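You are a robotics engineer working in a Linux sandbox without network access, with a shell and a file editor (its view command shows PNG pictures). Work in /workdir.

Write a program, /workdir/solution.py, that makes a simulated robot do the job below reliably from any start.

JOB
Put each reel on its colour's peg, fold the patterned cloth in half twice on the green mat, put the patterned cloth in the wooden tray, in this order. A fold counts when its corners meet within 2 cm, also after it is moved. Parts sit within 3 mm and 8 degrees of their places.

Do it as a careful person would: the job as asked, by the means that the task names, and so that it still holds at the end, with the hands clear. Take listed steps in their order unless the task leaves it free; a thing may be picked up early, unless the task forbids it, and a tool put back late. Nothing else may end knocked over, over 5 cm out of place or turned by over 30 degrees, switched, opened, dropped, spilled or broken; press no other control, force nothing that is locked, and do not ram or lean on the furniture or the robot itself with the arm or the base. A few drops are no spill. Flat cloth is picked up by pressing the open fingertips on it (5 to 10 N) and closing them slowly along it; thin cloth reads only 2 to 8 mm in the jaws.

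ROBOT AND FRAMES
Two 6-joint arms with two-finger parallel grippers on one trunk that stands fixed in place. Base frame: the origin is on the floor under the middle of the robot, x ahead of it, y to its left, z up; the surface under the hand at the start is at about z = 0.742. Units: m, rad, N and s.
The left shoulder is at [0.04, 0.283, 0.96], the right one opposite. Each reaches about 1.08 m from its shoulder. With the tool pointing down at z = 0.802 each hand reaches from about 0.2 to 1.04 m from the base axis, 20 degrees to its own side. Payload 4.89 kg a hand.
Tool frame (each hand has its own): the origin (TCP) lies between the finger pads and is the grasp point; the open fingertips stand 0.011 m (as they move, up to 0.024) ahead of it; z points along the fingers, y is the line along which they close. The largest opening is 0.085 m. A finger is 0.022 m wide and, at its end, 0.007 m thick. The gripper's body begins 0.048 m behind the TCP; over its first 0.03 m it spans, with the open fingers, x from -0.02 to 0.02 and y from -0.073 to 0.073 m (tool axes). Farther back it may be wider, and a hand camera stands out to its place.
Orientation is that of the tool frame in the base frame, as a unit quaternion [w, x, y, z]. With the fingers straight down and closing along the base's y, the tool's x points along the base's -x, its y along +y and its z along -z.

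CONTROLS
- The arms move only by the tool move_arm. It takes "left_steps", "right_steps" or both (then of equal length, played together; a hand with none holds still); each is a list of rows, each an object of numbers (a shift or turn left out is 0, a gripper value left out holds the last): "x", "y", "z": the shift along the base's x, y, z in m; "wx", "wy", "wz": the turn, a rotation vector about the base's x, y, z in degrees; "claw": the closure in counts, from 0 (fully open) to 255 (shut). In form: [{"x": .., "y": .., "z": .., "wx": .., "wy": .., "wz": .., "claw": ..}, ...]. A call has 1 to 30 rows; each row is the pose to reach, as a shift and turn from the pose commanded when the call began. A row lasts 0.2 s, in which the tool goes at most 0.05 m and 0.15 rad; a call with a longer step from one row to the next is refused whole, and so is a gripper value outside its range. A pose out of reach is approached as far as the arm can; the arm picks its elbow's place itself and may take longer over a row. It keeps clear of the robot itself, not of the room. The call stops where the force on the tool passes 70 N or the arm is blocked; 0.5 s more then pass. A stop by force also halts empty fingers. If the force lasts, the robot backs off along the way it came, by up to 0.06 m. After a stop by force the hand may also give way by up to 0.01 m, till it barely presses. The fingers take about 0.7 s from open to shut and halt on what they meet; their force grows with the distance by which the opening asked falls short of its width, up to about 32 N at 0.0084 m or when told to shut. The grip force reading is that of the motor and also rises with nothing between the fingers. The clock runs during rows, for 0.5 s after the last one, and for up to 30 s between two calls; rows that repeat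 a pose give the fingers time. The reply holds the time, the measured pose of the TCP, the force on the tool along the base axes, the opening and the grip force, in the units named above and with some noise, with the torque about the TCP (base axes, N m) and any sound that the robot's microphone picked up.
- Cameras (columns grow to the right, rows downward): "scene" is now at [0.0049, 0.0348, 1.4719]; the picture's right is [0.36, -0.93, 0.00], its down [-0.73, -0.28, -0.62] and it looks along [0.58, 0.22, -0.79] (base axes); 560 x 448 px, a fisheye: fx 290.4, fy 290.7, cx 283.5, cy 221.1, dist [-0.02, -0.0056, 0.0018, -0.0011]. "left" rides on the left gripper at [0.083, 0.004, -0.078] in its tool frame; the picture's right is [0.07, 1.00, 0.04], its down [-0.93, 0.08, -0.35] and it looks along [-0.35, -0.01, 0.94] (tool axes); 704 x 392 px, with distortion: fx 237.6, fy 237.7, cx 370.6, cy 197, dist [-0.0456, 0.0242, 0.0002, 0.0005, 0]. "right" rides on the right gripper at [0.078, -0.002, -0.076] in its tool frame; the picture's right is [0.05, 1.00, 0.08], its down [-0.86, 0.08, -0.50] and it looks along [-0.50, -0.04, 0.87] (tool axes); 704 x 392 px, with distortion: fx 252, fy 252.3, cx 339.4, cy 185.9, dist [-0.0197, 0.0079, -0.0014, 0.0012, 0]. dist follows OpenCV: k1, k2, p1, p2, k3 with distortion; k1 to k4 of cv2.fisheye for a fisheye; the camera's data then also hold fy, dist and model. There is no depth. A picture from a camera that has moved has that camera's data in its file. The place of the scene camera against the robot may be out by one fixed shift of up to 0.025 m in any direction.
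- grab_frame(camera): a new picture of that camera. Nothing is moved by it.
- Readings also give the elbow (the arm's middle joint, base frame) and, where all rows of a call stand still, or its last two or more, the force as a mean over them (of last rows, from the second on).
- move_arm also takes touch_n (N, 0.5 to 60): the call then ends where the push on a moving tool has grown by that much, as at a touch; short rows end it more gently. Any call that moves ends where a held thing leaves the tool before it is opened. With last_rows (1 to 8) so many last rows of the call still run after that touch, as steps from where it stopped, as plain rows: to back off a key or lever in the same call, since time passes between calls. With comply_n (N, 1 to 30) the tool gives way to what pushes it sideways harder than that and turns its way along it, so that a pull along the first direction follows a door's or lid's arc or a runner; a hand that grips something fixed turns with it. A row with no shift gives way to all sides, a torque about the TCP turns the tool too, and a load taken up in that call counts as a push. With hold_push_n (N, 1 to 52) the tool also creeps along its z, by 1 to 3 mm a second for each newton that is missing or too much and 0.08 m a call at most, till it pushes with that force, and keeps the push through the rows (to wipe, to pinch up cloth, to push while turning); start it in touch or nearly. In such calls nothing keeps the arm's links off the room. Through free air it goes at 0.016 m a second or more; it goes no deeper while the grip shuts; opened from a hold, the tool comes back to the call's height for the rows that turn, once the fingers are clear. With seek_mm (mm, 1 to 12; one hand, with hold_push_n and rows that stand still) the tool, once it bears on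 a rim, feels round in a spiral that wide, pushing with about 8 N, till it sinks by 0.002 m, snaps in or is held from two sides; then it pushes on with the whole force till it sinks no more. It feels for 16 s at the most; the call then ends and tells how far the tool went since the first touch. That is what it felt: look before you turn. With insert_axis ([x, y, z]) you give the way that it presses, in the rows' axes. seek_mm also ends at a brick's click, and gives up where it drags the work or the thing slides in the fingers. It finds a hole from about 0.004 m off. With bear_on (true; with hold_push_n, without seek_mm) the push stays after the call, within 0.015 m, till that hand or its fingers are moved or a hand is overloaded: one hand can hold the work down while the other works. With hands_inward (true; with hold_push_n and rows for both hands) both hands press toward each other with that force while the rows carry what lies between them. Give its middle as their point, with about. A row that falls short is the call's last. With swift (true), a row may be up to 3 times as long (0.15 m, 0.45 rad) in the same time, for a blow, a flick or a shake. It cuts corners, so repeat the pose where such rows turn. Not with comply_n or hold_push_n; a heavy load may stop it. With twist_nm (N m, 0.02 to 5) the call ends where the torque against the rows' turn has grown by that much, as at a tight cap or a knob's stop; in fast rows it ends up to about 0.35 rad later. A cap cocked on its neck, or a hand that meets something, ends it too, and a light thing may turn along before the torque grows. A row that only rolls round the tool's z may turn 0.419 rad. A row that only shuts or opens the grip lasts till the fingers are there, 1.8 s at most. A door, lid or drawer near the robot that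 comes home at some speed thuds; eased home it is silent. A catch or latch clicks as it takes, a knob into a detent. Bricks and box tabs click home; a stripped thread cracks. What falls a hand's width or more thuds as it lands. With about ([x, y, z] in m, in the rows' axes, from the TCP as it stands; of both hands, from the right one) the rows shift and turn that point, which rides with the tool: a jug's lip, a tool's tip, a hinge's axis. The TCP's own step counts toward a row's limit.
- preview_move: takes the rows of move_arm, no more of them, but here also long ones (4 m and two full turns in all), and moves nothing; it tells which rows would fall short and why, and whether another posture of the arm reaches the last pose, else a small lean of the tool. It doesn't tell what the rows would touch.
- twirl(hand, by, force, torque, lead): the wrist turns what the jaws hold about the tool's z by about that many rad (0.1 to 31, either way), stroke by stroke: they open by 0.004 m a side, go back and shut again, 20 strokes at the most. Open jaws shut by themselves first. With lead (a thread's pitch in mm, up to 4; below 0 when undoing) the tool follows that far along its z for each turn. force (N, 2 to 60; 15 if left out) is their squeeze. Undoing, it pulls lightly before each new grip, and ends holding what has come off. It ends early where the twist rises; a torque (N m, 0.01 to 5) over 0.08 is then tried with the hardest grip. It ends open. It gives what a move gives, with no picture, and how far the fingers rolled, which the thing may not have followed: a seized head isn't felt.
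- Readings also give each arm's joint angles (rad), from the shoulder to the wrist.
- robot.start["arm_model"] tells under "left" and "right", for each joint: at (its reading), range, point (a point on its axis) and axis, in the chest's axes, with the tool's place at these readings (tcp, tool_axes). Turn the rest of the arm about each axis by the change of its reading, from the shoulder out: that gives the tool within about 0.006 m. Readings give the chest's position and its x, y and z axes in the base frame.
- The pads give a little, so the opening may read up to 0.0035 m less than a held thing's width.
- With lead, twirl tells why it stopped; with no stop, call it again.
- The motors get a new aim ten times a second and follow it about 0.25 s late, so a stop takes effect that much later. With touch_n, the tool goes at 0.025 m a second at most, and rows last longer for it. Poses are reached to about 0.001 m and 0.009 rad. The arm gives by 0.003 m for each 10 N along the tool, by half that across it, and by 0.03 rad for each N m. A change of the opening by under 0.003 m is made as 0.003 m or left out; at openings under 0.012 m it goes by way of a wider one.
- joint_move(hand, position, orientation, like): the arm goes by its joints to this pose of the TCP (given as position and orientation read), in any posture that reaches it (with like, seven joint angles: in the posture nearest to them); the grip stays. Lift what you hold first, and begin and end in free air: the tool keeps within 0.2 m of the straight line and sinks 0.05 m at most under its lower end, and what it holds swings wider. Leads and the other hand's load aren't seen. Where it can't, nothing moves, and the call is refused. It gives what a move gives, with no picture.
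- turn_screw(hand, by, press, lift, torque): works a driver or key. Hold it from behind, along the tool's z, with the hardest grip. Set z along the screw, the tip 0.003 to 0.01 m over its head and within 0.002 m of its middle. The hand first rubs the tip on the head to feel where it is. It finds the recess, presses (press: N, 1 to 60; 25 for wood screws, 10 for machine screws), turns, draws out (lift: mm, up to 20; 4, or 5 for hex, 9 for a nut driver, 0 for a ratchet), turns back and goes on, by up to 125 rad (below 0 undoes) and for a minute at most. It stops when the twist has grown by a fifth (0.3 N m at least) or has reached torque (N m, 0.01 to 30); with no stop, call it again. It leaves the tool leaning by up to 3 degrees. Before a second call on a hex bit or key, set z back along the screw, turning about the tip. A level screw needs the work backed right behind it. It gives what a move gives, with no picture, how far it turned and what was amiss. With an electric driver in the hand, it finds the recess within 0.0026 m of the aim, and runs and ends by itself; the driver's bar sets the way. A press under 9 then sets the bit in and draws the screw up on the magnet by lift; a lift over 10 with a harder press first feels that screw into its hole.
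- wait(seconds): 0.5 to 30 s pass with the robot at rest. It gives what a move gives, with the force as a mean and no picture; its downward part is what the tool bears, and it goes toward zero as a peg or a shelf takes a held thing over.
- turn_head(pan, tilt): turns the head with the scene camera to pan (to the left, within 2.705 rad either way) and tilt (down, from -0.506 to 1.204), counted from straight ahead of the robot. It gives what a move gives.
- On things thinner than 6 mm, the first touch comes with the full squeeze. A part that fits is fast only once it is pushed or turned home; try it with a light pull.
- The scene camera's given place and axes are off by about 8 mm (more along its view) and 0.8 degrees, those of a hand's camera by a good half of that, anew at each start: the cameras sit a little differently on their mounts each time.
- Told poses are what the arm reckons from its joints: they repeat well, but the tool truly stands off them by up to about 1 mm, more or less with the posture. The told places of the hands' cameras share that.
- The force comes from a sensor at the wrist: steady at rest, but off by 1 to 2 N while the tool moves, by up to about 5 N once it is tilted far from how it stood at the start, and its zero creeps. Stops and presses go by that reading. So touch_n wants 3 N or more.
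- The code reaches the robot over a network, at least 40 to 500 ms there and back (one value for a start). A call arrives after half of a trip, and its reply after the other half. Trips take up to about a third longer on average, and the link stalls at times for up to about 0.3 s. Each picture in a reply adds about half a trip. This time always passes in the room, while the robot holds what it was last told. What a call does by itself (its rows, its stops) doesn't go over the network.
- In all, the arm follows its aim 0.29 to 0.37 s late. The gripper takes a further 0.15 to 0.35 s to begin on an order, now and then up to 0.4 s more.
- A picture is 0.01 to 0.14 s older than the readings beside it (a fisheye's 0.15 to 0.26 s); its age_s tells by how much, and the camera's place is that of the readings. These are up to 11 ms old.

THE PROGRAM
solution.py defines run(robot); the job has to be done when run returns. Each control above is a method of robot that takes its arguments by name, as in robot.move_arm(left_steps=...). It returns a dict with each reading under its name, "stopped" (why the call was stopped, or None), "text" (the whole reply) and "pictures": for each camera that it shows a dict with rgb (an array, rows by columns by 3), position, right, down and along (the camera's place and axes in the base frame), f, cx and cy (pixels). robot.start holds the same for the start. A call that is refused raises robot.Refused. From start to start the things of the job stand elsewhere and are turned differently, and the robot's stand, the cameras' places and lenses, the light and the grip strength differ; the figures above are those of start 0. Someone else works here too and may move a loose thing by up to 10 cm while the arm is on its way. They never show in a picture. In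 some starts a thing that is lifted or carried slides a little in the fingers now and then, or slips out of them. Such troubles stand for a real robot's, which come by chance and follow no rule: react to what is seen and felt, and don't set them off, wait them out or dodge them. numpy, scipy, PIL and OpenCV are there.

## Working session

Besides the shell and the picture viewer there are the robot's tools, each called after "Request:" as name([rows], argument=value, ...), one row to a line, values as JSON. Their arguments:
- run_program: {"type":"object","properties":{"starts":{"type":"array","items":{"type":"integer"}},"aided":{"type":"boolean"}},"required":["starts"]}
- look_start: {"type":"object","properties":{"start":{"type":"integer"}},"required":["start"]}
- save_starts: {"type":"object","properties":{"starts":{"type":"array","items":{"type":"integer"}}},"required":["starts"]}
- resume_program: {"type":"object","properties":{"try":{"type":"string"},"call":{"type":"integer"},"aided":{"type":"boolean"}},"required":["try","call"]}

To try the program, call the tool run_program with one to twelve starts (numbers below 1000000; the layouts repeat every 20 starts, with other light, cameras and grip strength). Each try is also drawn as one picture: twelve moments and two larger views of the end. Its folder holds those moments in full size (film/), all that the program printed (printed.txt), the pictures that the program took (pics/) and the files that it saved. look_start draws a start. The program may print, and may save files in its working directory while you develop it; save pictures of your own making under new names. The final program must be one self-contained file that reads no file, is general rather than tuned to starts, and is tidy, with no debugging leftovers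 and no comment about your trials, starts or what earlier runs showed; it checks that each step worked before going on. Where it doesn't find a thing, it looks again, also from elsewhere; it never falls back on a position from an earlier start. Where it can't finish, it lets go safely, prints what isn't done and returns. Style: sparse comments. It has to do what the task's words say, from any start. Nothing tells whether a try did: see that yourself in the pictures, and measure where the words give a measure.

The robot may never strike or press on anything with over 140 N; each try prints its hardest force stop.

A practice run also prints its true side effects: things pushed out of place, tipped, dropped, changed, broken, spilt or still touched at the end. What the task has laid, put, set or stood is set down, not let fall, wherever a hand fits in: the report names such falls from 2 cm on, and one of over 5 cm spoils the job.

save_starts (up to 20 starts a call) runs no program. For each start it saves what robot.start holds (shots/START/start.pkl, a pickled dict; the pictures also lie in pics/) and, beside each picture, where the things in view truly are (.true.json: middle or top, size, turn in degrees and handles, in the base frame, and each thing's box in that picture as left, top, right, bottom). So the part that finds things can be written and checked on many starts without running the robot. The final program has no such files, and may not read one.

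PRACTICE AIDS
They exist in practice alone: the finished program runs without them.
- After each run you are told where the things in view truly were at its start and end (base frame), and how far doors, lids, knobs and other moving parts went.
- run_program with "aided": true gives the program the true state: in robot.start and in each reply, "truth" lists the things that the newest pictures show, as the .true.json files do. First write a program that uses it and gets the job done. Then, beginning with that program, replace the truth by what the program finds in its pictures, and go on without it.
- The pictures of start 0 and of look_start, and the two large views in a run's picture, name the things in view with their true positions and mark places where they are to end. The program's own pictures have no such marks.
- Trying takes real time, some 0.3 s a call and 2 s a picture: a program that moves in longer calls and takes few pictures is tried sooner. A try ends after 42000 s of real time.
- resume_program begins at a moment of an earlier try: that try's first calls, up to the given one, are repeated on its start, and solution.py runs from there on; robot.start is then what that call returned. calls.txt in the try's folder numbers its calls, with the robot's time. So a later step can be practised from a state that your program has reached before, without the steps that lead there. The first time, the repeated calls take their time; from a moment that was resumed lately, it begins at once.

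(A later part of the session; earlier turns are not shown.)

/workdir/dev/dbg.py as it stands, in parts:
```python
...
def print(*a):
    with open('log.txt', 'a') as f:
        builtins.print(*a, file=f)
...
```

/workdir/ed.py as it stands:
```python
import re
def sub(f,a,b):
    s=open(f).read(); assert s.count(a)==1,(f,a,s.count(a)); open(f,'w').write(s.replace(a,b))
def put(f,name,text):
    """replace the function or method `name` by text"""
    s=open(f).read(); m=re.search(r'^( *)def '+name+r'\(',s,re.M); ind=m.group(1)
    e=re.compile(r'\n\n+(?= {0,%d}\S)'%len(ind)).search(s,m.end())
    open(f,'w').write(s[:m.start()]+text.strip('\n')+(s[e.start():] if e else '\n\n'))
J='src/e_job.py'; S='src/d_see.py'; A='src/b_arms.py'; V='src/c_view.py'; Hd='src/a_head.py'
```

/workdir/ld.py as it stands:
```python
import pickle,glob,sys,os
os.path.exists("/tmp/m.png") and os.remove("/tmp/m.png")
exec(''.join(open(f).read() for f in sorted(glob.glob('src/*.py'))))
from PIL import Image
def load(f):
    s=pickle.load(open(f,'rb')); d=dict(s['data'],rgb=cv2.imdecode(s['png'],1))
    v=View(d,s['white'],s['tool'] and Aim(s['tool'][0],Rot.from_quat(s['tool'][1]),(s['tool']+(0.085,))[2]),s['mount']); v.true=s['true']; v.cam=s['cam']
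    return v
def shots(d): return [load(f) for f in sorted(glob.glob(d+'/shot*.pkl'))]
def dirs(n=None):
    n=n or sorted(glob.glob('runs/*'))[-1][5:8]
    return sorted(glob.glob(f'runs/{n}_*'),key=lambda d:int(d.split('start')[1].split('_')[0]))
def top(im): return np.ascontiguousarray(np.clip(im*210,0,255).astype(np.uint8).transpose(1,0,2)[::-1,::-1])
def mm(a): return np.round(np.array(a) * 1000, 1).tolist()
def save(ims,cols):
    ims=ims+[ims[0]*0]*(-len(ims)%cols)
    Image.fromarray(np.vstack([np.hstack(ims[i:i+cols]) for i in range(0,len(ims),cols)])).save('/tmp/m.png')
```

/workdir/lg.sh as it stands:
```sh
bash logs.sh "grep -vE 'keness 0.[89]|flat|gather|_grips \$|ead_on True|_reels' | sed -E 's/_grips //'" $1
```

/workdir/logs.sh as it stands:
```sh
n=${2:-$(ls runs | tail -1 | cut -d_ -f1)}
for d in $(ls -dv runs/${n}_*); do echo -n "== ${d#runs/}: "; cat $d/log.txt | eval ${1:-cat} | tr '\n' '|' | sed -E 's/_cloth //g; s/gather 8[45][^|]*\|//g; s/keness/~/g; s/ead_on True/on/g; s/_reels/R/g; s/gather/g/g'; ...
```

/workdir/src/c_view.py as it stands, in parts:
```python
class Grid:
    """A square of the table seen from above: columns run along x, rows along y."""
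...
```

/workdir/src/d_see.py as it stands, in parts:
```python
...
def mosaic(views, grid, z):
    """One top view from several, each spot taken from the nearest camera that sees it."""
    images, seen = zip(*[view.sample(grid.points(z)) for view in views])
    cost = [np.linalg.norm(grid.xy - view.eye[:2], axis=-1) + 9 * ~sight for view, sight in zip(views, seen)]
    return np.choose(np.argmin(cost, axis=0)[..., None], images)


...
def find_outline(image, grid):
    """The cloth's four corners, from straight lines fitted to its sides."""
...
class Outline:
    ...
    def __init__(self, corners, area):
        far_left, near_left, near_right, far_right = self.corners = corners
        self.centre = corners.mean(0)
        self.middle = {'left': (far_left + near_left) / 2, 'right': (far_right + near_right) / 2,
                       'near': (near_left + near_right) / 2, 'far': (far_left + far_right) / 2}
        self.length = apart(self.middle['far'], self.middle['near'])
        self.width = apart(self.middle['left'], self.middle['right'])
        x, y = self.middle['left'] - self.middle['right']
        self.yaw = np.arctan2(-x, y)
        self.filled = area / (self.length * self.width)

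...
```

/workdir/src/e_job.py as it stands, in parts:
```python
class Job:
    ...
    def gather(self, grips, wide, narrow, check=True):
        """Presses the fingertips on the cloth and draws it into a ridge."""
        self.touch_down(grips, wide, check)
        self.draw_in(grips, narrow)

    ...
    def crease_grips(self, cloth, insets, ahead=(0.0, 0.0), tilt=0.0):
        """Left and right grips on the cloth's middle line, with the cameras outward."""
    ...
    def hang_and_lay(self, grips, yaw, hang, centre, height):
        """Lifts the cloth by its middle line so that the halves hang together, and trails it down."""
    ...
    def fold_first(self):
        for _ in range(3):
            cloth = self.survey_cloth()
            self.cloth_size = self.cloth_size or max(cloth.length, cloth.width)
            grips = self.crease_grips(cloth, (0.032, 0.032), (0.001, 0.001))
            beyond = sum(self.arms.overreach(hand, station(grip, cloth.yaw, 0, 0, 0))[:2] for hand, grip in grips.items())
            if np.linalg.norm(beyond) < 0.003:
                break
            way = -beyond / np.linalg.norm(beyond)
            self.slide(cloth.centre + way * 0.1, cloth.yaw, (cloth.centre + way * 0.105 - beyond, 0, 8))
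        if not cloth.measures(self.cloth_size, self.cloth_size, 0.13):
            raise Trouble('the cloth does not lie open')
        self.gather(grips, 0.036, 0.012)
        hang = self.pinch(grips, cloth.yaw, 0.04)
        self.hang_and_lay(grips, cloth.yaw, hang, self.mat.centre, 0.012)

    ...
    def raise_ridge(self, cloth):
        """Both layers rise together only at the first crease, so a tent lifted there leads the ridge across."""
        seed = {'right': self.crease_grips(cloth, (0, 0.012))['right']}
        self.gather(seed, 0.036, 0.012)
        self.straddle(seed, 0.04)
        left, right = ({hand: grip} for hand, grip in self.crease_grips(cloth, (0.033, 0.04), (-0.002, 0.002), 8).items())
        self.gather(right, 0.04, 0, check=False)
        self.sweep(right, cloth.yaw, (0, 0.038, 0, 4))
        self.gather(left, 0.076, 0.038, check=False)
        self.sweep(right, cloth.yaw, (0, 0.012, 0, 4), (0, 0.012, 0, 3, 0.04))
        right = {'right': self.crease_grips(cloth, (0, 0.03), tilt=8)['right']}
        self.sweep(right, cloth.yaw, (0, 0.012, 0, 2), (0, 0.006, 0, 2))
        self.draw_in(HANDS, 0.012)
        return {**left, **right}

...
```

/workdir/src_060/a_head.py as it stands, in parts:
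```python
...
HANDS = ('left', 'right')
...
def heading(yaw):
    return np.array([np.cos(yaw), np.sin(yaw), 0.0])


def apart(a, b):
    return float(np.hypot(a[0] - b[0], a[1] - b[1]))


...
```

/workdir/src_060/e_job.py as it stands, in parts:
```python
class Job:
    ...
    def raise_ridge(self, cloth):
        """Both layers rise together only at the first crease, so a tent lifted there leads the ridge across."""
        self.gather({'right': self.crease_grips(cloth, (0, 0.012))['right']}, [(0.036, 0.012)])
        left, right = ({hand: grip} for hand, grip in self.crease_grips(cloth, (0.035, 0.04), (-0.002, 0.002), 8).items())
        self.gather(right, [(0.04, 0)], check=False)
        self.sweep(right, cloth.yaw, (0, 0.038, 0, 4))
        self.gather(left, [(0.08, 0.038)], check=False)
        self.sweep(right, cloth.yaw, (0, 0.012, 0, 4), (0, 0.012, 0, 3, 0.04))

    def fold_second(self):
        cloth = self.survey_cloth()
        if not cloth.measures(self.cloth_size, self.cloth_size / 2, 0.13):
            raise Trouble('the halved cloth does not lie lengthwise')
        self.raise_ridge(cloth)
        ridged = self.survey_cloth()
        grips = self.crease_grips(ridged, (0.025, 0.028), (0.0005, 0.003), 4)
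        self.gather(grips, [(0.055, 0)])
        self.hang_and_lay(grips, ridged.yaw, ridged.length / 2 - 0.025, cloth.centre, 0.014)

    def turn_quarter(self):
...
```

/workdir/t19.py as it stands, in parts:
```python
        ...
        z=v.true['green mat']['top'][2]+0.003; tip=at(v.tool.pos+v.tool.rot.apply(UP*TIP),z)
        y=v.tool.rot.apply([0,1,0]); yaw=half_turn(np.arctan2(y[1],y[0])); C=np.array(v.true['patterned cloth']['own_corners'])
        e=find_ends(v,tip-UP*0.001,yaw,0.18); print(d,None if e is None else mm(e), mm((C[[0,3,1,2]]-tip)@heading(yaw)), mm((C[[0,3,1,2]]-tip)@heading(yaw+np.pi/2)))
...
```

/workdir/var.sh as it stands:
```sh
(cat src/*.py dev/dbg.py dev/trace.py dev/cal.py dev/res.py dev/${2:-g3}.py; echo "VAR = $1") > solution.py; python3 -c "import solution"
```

Request:
run_program(starts=[1100,1205,1103,1011,1220,1235,1232,1209], aided=true)

```text
start 1100: the program ran to its end; ended at 270 s after 125 calls; force stops 0; side effects: none; picture: runs/063_start1100/film.png
truly, at the start (base frame, m): blue thread reel middle [0.511, -0.238, 0.764], turned 43.0 degrees; yellow thread reel middle [0.513, -0.086, 0.764], turned -180.0 degrees; red thread reel middle [0.533, -0.286, 0.764], turned -100.0 degrees; patterned cloth middle [0.649, 0.188, 0.745], its own corners [[0.844, 0.025, 0.744], [0.814, 0.38, 0.744], [0.455, 0.352, 0.744], [0.485, -0.006, 0.744]], 100% lying open; green mat top [0.665, 0.164, 0.744], turned 87.0 degrees; order tray top [0.73, -0.232, 0.748], turned -92.0 degrees; wooden tray middle [0.73, -0.232, 0.758], turned -92.0 degrees; reel holder middle [0.453, -0.223, 0.764], turned -96.0 degrees
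truly, at the end (base frame, m): blue thread reel middle [0.511, -0.238, 0.764], turned 43.0 degrees; yellow thread reel middle [0.513, -0.086, 0.764], turned -180.0 degrees; red thread reel middle [0.533, -0.286, 0.764], turned -100.0 degrees; patterned cloth middle [0.607, 0.173, 0.749], its own corners [[0.637, 0.283, 0.745], [0.646, 0.274, 0.744], [0.64, 0.277, 0.745], [0.652, 0.266, 0.745]], 18% lying open; green mat top [0.665, 0.164, 0.744], turned 87.0 degrees; order tray top [0.73, -0.232, 0.748], turned -92.0 degrees; wooden tray middle [0.73, -0.232, 0.758], turned -92.0 degrees; teal t-shirt middle [0.673, 0.628, 0.768], its own corners (two of the hem, then the upper outer ends) [[0.69, 0.619, 0.743], [0.659, 0.679, 0.744], [0.639, 0.716, 0.748], [0.736, 0.552, 0.743]], the middle of its top edge [0.678, 0.743, 0.744], 24% lying open; reel holder middle [0.453, -0.223, 0.764], turned -96.0 degrees

start 1205: the program ran to its end; ended at 275 s after 151 calls; force stops 0; side effects: none; picture: runs/063_start1205/film.png
truly, at the start (base frame, m): blue thread reel middle [0.62, -0.15, 0.769], turned -14.0 degrees; yellow thread reel middle [0.698, -0.206, 0.769], turned 22.0 degrees; red thread reel middle [0.672, -0.262, 0.769], turned -8.0 degrees; patterned cloth middle [0.833, 0.081, 0.749], its own corners [[1.003, -0.107, 0.748], [1.023, 0.249, 0.748], [0.663, 0.27, 0.748], [0.643, -0.089, 0.748]], 100% lying open; green mat top [0.814, 0.082, 0.748], turned 84.0 degrees; order tray top [0.868, -0.332, 0.751], turned -85.0 degrees; reel holder middle [0.58, -0.289, 0.769], turned -108.0 degrees; glue bottle middle [0.649, 0.53, 0.834], turned -61.0 degrees
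truly, at the end (base frame, m): blue thread reel middle [0.62, -0.15, 0.769], turned -14.0 degrees; yellow thread reel middle [0.698, -0.206, 0.769], turned 22.0 degrees; red thread reel middle [0.672, -0.262, 0.769], turned -8.0 degrees; patterned cloth middle [0.873, -0.337, 0.755], its own corners [[0.78, -0.264, 0.753], [0.799, -0.251, 0.752], [0.788, -0.263, 0.752], [0.789, -0.26, 0.752]], 23% lying open; green mat top [0.814, 0.082, 0.748], turned 84.0 degrees; order tray top [0.868, -0.332, 0.751], turned -85.0 degrees; glue bottle middle [0.649, 0.53, 0.834], turned -61.0 degrees; wooden tray middle [0.868, -0.332, 0.762], turned -85.0 degrees; teal t-shirt middle [0.848, 0.545, 0.772], its own corners (two of the hem, then the upper outer ends) [[0.865, 0.536, 0.747], [0.836, 0.597, 0.747], [0.818, 0.635, 0.751], [0.906, 0.466, 0.747]], the middle of its top edge [0.858, 0.66, 0.748], 24% lying open; spray bottle middle [1.034, 0.508, 0.881], turned -169.0 degrees; reel holder middle [0.58, -0.289, 0.769], turned -108.0 degrees

start 1103: the program ran to its end; ended at 320 s after 125 calls; force stops 0; side effects: none; picture: runs/063_start1103/film.png
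truly, at the start (base frame, m): blue thread reel middle [0.664, -0.271, 0.755], turned 95.0 degrees; yellow thread reel middle [0.63, -0.125, 0.755], turned -1.0 degrees; red thread reel middle [0.651, -0.188, 0.755], turned 104.0 degrees; patterned cloth middle [0.785, 0.15, 0.736], its own corners [[0.971, -0.022, 0.735], [0.96, 0.334, 0.735], [0.6, 0.324, 0.735], [0.612, -0.036, 0.735]], 100% lying open; green mat top [0.765, 0.145, 0.735], turned 92.0 degrees; order tray top [0.861, -0.249, 0.738], turned -99.0 degrees; reel holder middle [0.59, -0.267, 0.755], turned -78.0 degrees; wooden tray middle [0.861, -0.249, 0.748], turned -99.0 degrees
truly, at the end (base frame, m): blue thread reel middle [0.664, -0.271, 0.755], turned 95.0 degrees; yellow thread reel middle [0.63, -0.125, 0.755], turned -1.0 degrees; red thread reel middle [0.651, -0.188, 0.755], turned 104.0 degrees; patterned cloth middle [0.702, 0.12, 0.741], its own corners [[0.748, 0.22, 0.75], [0.728, 0.193, 0.735], [0.773, 0.21, 0.735], [0.771, 0.208, 0.753]], 19% lying open; green mat top [0.765, 0.145, 0.735], turned 92.0 degrees; order tray top [0.861, -0.249, 0.738], turned -99.0 degrees; wooden tray middle [0.861, -0.249, 0.748], turned -99.0 degrees; glue bottle middle [1.026, 0.523, 0.82], turned -136.0 degrees; teal t-shirt middle [0.734, 0.608, 0.759], its own corners (two of the hem, then the upper outer ends) [[0.752, 0.601, 0.734], [0.715, 0.658, 0.734], [0.692, 0.693, 0.738], [0.803, 0.538, 0.734]], the middle of its top edge [0.728, 0.723, 0.734], 24% lying open; reel holder middle [0.59, -0.267, 0.755], turned -78.0 degrees

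start 1011: the program ran to its end; ended at 343 s after 151 calls; force stops 0; side effects: none; picture: runs/063_start1011/film.png
truly, at the start (base frame, m): blue thread reel middle [0.537, -0.279, 0.761], turned 87.0 degrees; yellow thread reel middle [0.49, -0.426, 0.761], turned 171.0 degrees; red thread reel middle [0.517, -0.359, 0.761], turned -63.0 degrees; patterned cloth middle [0.656, 0.022, 0.743], its own corners [[0.828, -0.165, 0.742], [0.845, 0.191, 0.742], [0.485, 0.209, 0.742], [0.469, -0.15, 0.742]], 100% lying open; green mat top [0.664, 0.051, 0.742], turned 85.0 degrees; order tray top [0.7, -0.332, 0.745], turned -99.0 degrees; reel holder middle [0.437, -0.323, 0.761], turned -95.0 degrees; wooden tray middle [0.7, -0.332, 0.756], turned -99.0 degrees
truly, at the end (base frame, m): blue thread reel middle [0.537, -0.279, 0.761], turned 87.0 degrees; yellow thread reel middle [0.49, -0.426, 0.761], turned 171.0 degrees; red thread reel middle [0.517, -0.359, 0.761], turned -63.0 degrees; patterned cloth middle [0.703, -0.326, 0.75], its own corners [[0.626, -0.242, 0.754], [0.647, -0.224, 0.745], [0.644, -0.219, 0.745], [0.647, -0.232, 0.754]], 22% lying open; green mat top [0.664, 0.051, 0.742], turned 85.0 degrees; order tray top [0.7, -0.332, 0.745], turned -99.0 degrees; wooden tray middle [0.7, -0.332, 0.756], turned -99.0 degrees; teal t-shirt middle [0.693, 0.515, 0.766], its own corners (two of the hem, then the upper outer ends) [[0.71, 0.505, 0.741], [0.681, 0.566, 0.741], [0.663, 0.604, 0.745], [0.752, 0.436, 0.741]], the middle of its top edge [0.702, 0.629, 0.741], 24% lying open; glue bottle middle [1.014, -0.38, 0.827], turned 54.0 degrees; reel holder middle [0.437, -0.323, 0.761], turned -95.0 degrees

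start 1220: the program ran to its end; ended at 253 s after 125 calls; force stops 0; side effects: none; picture: runs/063_start1220/film.png
truly, at the start (base frame, m): blue thread reel middle [0.511, -0.238, 0.764], turned 43.0 degrees; yellow thread reel middle [0.513, -0.086, 0.764], turned -180.0 degrees; red thread reel middle [0.533, -0.286, 0.764], turned -100.0 degrees; patterned cloth middle [0.649, 0.188, 0.745], its own corners [[0.844, 0.025, 0.744], [0.814, 0.38, 0.744], [0.455, 0.352, 0.744], [0.485, -0.006, 0.744]], 100% lying open; green mat top [0.665, 0.164, 0.744], turned 87.0 degrees; order tray top [0.73, -0.232, 0.748], turned -92.0 degrees; reel holder middle [0.453, -0.223, 0.764], turned -96.0 degrees; wooden tray middle [0.73, -0.232, 0.758], turned -92.0 degrees
truly, at the end (base frame, m): blue thread reel middle [0.511, -0.238, 0.764], turned 43.0 degrees; yellow thread reel middle [0.513, -0.086, 0.764], turned -180.0 degrees; red thread reel middle [0.533, -0.286, 0.764], turned -100.0 degrees; patterned cloth middle [0.612, 0.168, 0.748], its own corners [[0.685, 0.261, 0.747], [0.684, 0.232, 0.744], [0.693, 0.234, 0.744], [0.688, 0.261, 0.744]], 19% lying open; green mat top [0.665, 0.164, 0.744], turned 87.0 degrees; order tray top [0.73, -0.232, 0.748], turned -92.0 degrees; wooden tray middle [0.73, -0.232, 0.758], turned -92.0 degrees; teal t-shirt middle [0.673, 0.628, 0.768], its own corners (two of the hem, then the upper outer ends) [[0.691, 0.619, 0.743], [0.659, 0.679, 0.744], [0.639, 0.716, 0.748], [0.736, 0.552, 0.743]], the middle of its top edge [0.678, 0.742, 0.744], 24% lying open; reel holder middle [0.453, -0.223, 0.764], turned -96.0 degrees

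start 1235: the program ran to its end; ended at 361 s after 157 calls; force stops 0; side effects: none; picture: runs/063_start1235/film.png
truly, at the start (base frame, m): blue thread reel middle [0.622, -0.242, 0.767], turned 71.0 degrees; yellow thread reel middle [0.612, -0.454, 0.767], turned -54.0 degrees; red thread reel middle [0.575, -0.333, 0.767], turned 160.0 degrees; patterned cloth middle [0.718, 0.052, 0.748], its own corners [[0.901, -0.124, 0.748], [0.896, 0.232, 0.748], [0.536, 0.23, 0.748], [0.541, -0.13, 0.748]], 100% lying open; green mat top [0.69, 0.032, 0.747], turned 86.0 degrees; order tray top [0.8, -0.365, 0.751], turned -108.0 degrees; reel holder middle [0.468, -0.339, 0.767], turned -106.0 degrees; wooden tray middle [0.8, -0.365, 0.761], turned -108.0 degrees
truly, at the end (base frame, m): blue thread reel middle [0.622, -0.242, 0.767], turned 71.0 degrees; yellow thread reel middle [0.612, -0.454, 0.767], turned -54.0 degrees; red thread reel middle [0.575, -0.333, 0.767], turned 160.0 degrees; patterned cloth middle [0.803, -0.368, 0.756], its own corners [[0.757, -0.263, 0.752], [0.76, -0.269, 0.751], [0.755, -0.265, 0.751], [0.761, -0.267, 0.752]], 18% lying open; green mat top [0.69, 0.032, 0.747], turned 86.0 degrees; order tray top [0.8, -0.365, 0.751], turned -108.0 degrees; wooden tray middle [0.8, -0.365, 0.761], turned -108.0 degrees; teal t-shirt middle [0.709, 0.496, 0.771], its own corners (two of the hem, then the upper outer ends) [[0.726, 0.487, 0.747], [0.696, 0.548, 0.747], [0.676, 0.585, 0.751], [0.77, 0.419, 0.746]], the middle of its top edge [0.716, 0.611, 0.747], 24% lying open

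start 1232: the program ran to its end; ended at 340 s after 151 calls; force stops 0; side effects: none; picture: runs/063_start1232/film.png
truly, at the start (base frame, m): blue thread reel middle [0.557, -0.378, 0.763], turned -26.0 degrees; yellow thread reel middle [0.588, -0.118, 0.763], turned 122.0 degrees; red thread reel middle [0.619, -0.188, 0.763], turned -146.0 degrees; patterned cloth middle [0.701, 0.127, 0.743], its own corners [[0.87, -0.063, 0.743], [0.893, 0.293, 0.743], [0.534, 0.318, 0.743], [0.51, -0.041, 0.743]], 100% lying open; green mat top [0.728, 0.125, 0.743], turned 85.0 degrees; order tray top [0.787, -0.276, 0.746], turned -102.0 degrees; wooden tray middle [0.787, -0.276, 0.755], turned -102.0 degrees; reel holder middle [0.506, -0.244, 0.763], turned -106.0 degrees
truly, at the end (base frame, m): blue thread reel middle [0.557, -0.378, 0.763], turned -26.0 degrees; yellow thread reel middle [0.588, -0.118, 0.763], turned 122.0 degrees; red thread reel middle [0.619, -0.188, 0.763], turned -146.0 degrees; patterned cloth middle [0.796, -0.288, 0.75], its own corners [[0.752, -0.184, 0.749], [0.759, -0.18, 0.746], [0.748, -0.174, 0.746], [0.769, -0.181, 0.747]], 22% lying open; green mat top [0.728, 0.125, 0.743], turned 85.0 degrees; order tray top [0.787, -0.276, 0.746], turned -102.0 degrees; wooden tray middle [0.787, -0.276, 0.755], turned -102.0 degrees; teal t-shirt middle [0.757, 0.588, 0.766], its own corners (two of the hem, then the upper outer ends) [[0.774, 0.579, 0.742], [0.745, 0.64, 0.742], [0.726, 0.678, 0.746], [0.816, 0.51, 0.742]], the middle of its top edge [0.766, 0.703, 0.742], 24% lying open; glue bottle middle [1.091, -0.118, 0.828], turned 82.0 degrees; spray bottle middle [0.978, 0.532, 0.876], turned 102.0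 degrees; reel holder middle [0.506, -0.244, 0.763], turned -106.0 degrees

start 1209: the program ran to its end; ended at 338 s after 155 calls; force stops 0; side effects: none; picture: runs/063_start1209/film.png
truly, at the start (base frame, m): blue thread reel middle [0.597, -0.213, 0.763], turned 74.0 degrees; yellow thread reel middle [0.635, -0.397, 0.763], turned -141.0 degrees; red thread reel middle [0.712, -0.254, 0.763], turned -41.0 degrees; patterned cloth middle [0.827, 0.021, 0.744], its own corners [[0.997, -0.167, 0.744], [1.018, 0.188, 0.744], [0.658, 0.211, 0.744], [0.637, -0.148, 0.744]], 100% lying open; green mat top [0.81, 0.024, 0.743], turned 84.0 degrees; order tray top [0.869, -0.354, 0.746], turned -91.0 degrees; reel holder middle [0.571, -0.346, 0.763], turned -95.0 degrees; wooden tray middle [0.869, -0.354, 0.756], turned -91.0 degrees
truly, at the end (base frame, m): blue thread reel middle [0.597, -0.213, 0.763], turned 74.0 degrees; yellow thread reel middle [0.635, -0.397, 0.763], turned -141.0 degrees; red thread reel middle [0.712, -0.254, 0.763], turned -41.0 degrees; patterned cloth middle [0.868, -0.349, 0.75], its own corners [[0.77, -0.278, 0.746], [0.791, -0.269, 0.746], [0.794, -0.262, 0.747], [0.786, -0.27, 0.747]], 22% lying open; green mat top [0.81, 0.024, 0.743], turned 84.0 degrees; order tray top [0.869, -0.354, 0.746], turned -91.0 degrees; glue bottle middle [0.647, 0.447, 0.829], turned -63.0 degrees; wooden tray middle [0.869, -0.354, 0.756], turned -91.0 degrees; teal t-shirt middle [0.847, 0.487, 0.767], its own corners (two of the hem, then the upper outer ends) [[0.864, 0.477, 0.743], [0.836, 0.539, 0.743], [0.818, 0.577, 0.747], [0.905, 0.407, 0.742]], the middle of its top edge [0.858, 0.601, 0.743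], 24% lying open; spray bottle middle [1.042, 0.405, 0.876], turned -172.0 degrees
```

```bash
cd /workdir && bash lg.sh
```

```text
== 063_start1011: e 162+1 164-2|e 141+2 142+3|361,175,354,177 0.97 f1 3,-1 0,-1|174,357,176,355 0.96 f1 1,4 0,0|e 128-11 137-7|e 118-3 130-8|e 118-4 125-9|161,169,172,141 0.94 [22,1 22,-4 32,1] MAX 36 top 32|138,183,169,168 0.94 [1,24 5,23 2,35] MAX 35 top 34|urn_up 84.8/1.7|END [-21,-18 0,-8 -3,5] MAX 30 top 25|
== 063_start1100: e 158-7 161+2|e 142+14 142+4|e 132-5 141+5|361,160,352,180 0.96 f1 11,3 0,2|172,355,158,356 0.97 f1 -2,12 -2,0|e 115+5 141+32|e 99+19 123+22|e 84+6 105-9|172,137,154,133 0.92 [-9,9 6,-8 -6,3] MAX 22 top 21|['return step()', "raise Trouble('the second fold is not even')", '<run_path>.Trouble: the second fold is not even']|
== 063_start1103: e 149+31 165-1|e 129-9 138-3|e 122-6 139-4|362,164,349,168 0.95 f1 0,1 -3,1|164,356,172,351 0.95 f1 -1,0 -1,-3|e 130+2 133+1|e 123-5 132+16|e 116+6 119-8|165,170,162,117 0.92 [20,27 43,15 45,17] MAX 48 top 20|['return step()', "raise Trouble('the second fold is not even')", '<run_path>.Trouble: the second fold is not even']|
== 063_start1205: e 165+0 165-1|e 146-2 147+1|361,178,358,179 0.97 f1 4,2 -3,2|178,358,181,357 0.97 f1 -2,4 -2,-3|e 120+8 135-2|e 107-6 129-4|e 105-6 127-6|178,167,171,151 0.95 [-4,10 -6,7 -10,8] MAX 13 top 15|152,179,163,172 0.95 [-10,-4 -7,-6 -9,-9] MAX 12 top 12|urn_up 84.7/2.0|END [-19,-13 -10,-9 -11,-12] MAX 23 top 23|
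== 063_start1209: e 148-5 164-2|e 142+3 144+3|362,177,355,181 0.97 f1 8,-1 6,-2|174,357,177,358 0.97 f1 1,8 2,6|e 125-2 139-1|e 117-6 130-11|e 109-1 137+0|186,166,168,150 0.94 [-4,15 -2,6 5,-3] MAX 20 top 25|143,186,169,170 0.96 [-16,-3 -6,-2 3,5] MAX 20 top 24|urn_up 85.3/1.5|END [-21,-9 -5,-1 3,7] MAX 28 top 25|
== 063_start1220: e 156+8 161-9|e 143-6 145+8|e 133-1 133-6|364,169,350,164 0.95 f1 -7,-3 -2,-3|160,359,164,352 0.98 f1 2,-7 2,-1|e 118+8 122-37|e 98-5 101-7|e 90+3 91-4|175,152,152,150 0.88 [1,29 4,29 9,2] MAX 29 top 23|['return step()', "raise Trouble('the second fold is not even')", '<run_path>.Trouble: the second fold is not even']|
== 063_start1232: e 153+22 164-1|e 138-5 144+3|366,167,354,178 0.97 f1 8,6 -13,8|178,364,168,352 0.97 f1 -7,7 -7,-13|e 123-1 132-9|e 114-5 129+5|e 113-6 117-23|179,179,160,145 0.96 [-1,1 6,-9 0,11] MAX 20 top 28|141,186,171,165 0.95 [-1,-1 11,3 -10,4] MAX 21 top 19|urn_up 85.2/1.5|END [-7,-4 10,-1 -11,6] MAX 22 top 28|
== 063_start1235: e 160+13 160-14|e 147-12 146+12|e 136-7 132-1|359,156,356,170 0.95 f1 2,1 -2,1|155,360,157,352 0.96 f1 0,3 0,-2|e 122-2 135-1|e 113+9 124+10|e 105-1 121+3|162,171,159,132 0.94 [2,10 -1,7 4,4] MAX 10 top 27|135,160,160,160 0.92 [-8,7 -6,2 -1,6] MAX 10 top 27|urn_up 85.2/1.9|END [-3,6 1,2 -5,4] MAX 6 top 37|
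```

```bash
cd /workdir && cat > t20.py <<'EOF'
from ld import *
rows=[]
for d in dirs(sys.argv[1]):
    if d.split('start')[1] not in sys.argv[2:]: continue
    V=[v for v in shots(d) if v.tool and v.tool.opening<0.02]
    for cam in HANDS:
        W=[v for v in V if v.cam==cam]
        rows+=[cv2.resize(np.uint8(255*np.clip(v.rgb[130:]/np.percentile(v.rgb,98),0,1)**0.7),(375,140)) for v in W[:1]+W[-3:]]
save(rows,4)
EOF
python3 t20.py 063 1103 1220 1232
```

```text
(no output)
```

View /tmp/m.png

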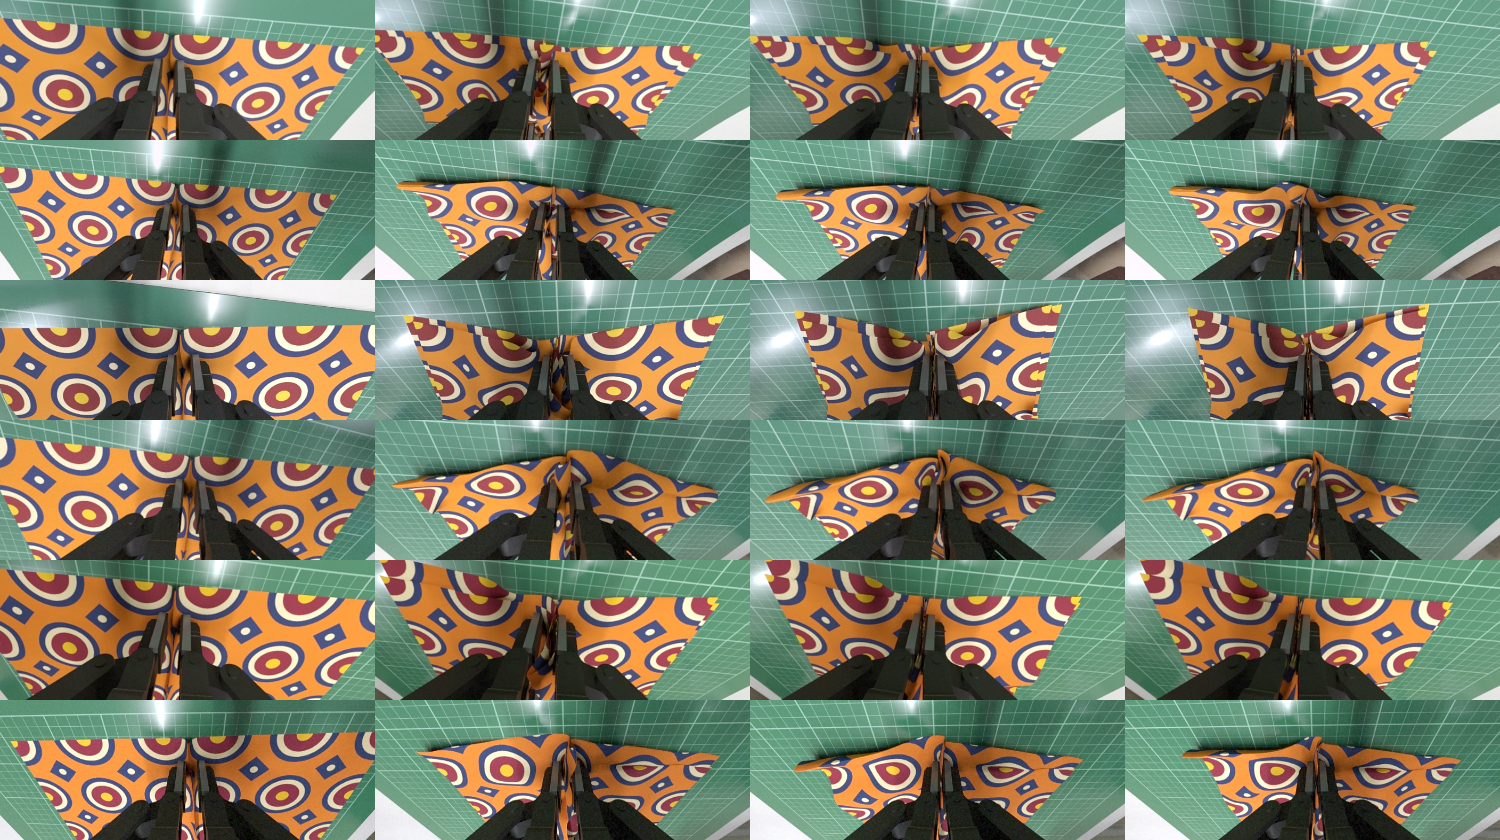

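```bash
cd /workdir && rm -rf src_063 && cp -r src src_063 && cp src_060/*.py src/ && cat > t21.py <<'EOF'
from ld import *
R=[]
for run in sys.argv[1:]:
  for d in dirs(run):
    V=shots(d)
    S=[k for k in range(10,len(V)-1) if (V[k].cam,V[k+1].cam)==('left','right') and V[k].tool.pos[2]>0.95 and V[k+1].tool.pos[2]>0.95]
    Cs=lambda k: np.array(V[k].true['patterned cloth']['own_corners'])[:,:2]
    flat=[k for k in S if apart(*Cs(k)[[0,2]])>0.45]; k=flat[-1]; k2=S[S.index(k)+1]
    m=V[k].true['green mat']['top']; g=Grid(m,0.36,0.0015); o=find_outline(mosaic(V[k:k+2],g,m[2]+0.003),g); C=Cs(k); u=heading(o.yaw)[:2]; D=Cs(k2)
    r=[(o.middle['left']-(C[1]+C[2])/2)@u,(D[1]-D[2])@u,(o.middle['right']-(C[0]+C[3])/2)@u,(D[0]-D[3])@u]
    R.append((int(d.split('start')[1]),*mm(r)))
R.sort(key=lambda r:(r[0]%20,r[0])); print(*R,sep='\n'); R=np.array(R)[:,1:]; print(R.mean(0),R.std(0)); print(np.corrcoef(R.T).round(2))
EOF
python3 t21.py 060 061 062
```

```text
(1100, -0.6, -1.8, -2.3, 7.2)
(1100, -1.0, 5.0, -2.5, 7.0)
(1100, -1.8, 8.7, -1.3, 4.8)
(1220, 0.5, 5.7, -0.1, 2.8)
(1220, 0.6, -2.1, -0.3, -1.0)
(1201, -0.3, 0.3, 0.4, -3.8)
(1222, -0.5, -2.1, -3.4, 8.9)
(1103, -2.7, 7.9, -0.9, 3.9)
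(1103, -2.5, 0.0, -1.2, 9.1)
(1223, -0.3, 2.1, -1.1, 8.1)
(1104, -0.8, 1.7, -1.1, -3.3)
(1205, -0.7, -1.9, 0.3, 1.0)
(1205, -0.1, -0.9, -0.1, -0.9)
(1205, -0.7, 0.1, -0.1, -2.9)
(1206, 0.0, -3.1, 0.2, -1.1)
(1007, -0.4, -1.0, 1.0, -1.0)
(1208, 0.3, -6.0, -1.2, -2.0)
(1209, -0.3, 0.9, -2.5, 4.9)
(1209, -0.5, -1.2, -2.2, 7.9)
(1209, -0.9, 3.1, -2.0, 2.1)
(1210, 0.2, -2.9, -1.2, 1.1)
(1011, -0.4, -3.1, 0.1, 3.0)
(1011, -0.3, -3.9, -0.5, -3.9)
(1232, -0.2, 0.0, -0.4, 2.0)
(1232, -1.1, 4.1, -0.1, 4.1)
(1233, -0.5, -3.1, 0.5, -2.1)
(1214, -0.6, -1.9, -0.7, 7.1)
(1214, -0.9, 1.0, -0.8, 8.0)
(1235, 0.7, -4.0, -0.6, 2.0)
(1235, 0.7, 4.0, -0.8, -0.0)
(1016, 1.3, -3.8, -2.1, 5.2)
(1118, 1.3, -3.0, -3.9, 11.0)
[-0.390625 -0.0375   -0.965625  2.7875  ] [0.87762441 3.52488918 1.13787339 4.24483142]
[[ 1.   -0.54 -0.09 -0.16]
 [-0.54  1.   -0.02  0.18]
 [-0.09 -0.02  1.   -0.68]
 [-0.16  0.18 -0.68  1.  ]]
```

```bash
cd /workdir && cat > /tmp/e.py <<'EOF'
from ed import *
sub(J,"""        grips = self.crease_grips(ridged, (0.025, 0.028), (0.0005, 0.003), 4)
        self.gather(grips, [(0.055, 0)])
        self.hang_and_lay(grips, ridged.yaw, ridged.length / 2 - 0.025, cloth.centre, 0.014)
""","""        notch = 0.15 * ridged.taper
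        grips = self.crease_grips(ridged, (0.025 + notch, 0.028 - notch), (0.0015, 0.003), 4)
        self.gather(grips, [(0.063, 0)])
        self.hang_and_lay(grips, ridged.yaw, ridged.length / 2 - 0.03, cloth.centre, 0.014)
""")
sub(J,"(0, 0.038, 0, 4)","(0, 0.034, 0, 4)")
sub(J,"[(0.08, 0.038)]","[(0.076, 0.038)]")
sub(J,"(0.032, 0.032), (0.001, 0.001)","(0.032, 0.032), (0.001, 0.002)")
sub(S,"""        x, y = self.middle['left'] - self.middle['right']
""","""        self.taper = apart(far_right, near_right) - apart(far_left, near_left)
        x, y = self.middle['left'] - self.middle['right']
""")
EOF
PYTHONPATH=. python3 /tmp/e.py && bash var.sh 0 h7
```

```text
(no output)
```

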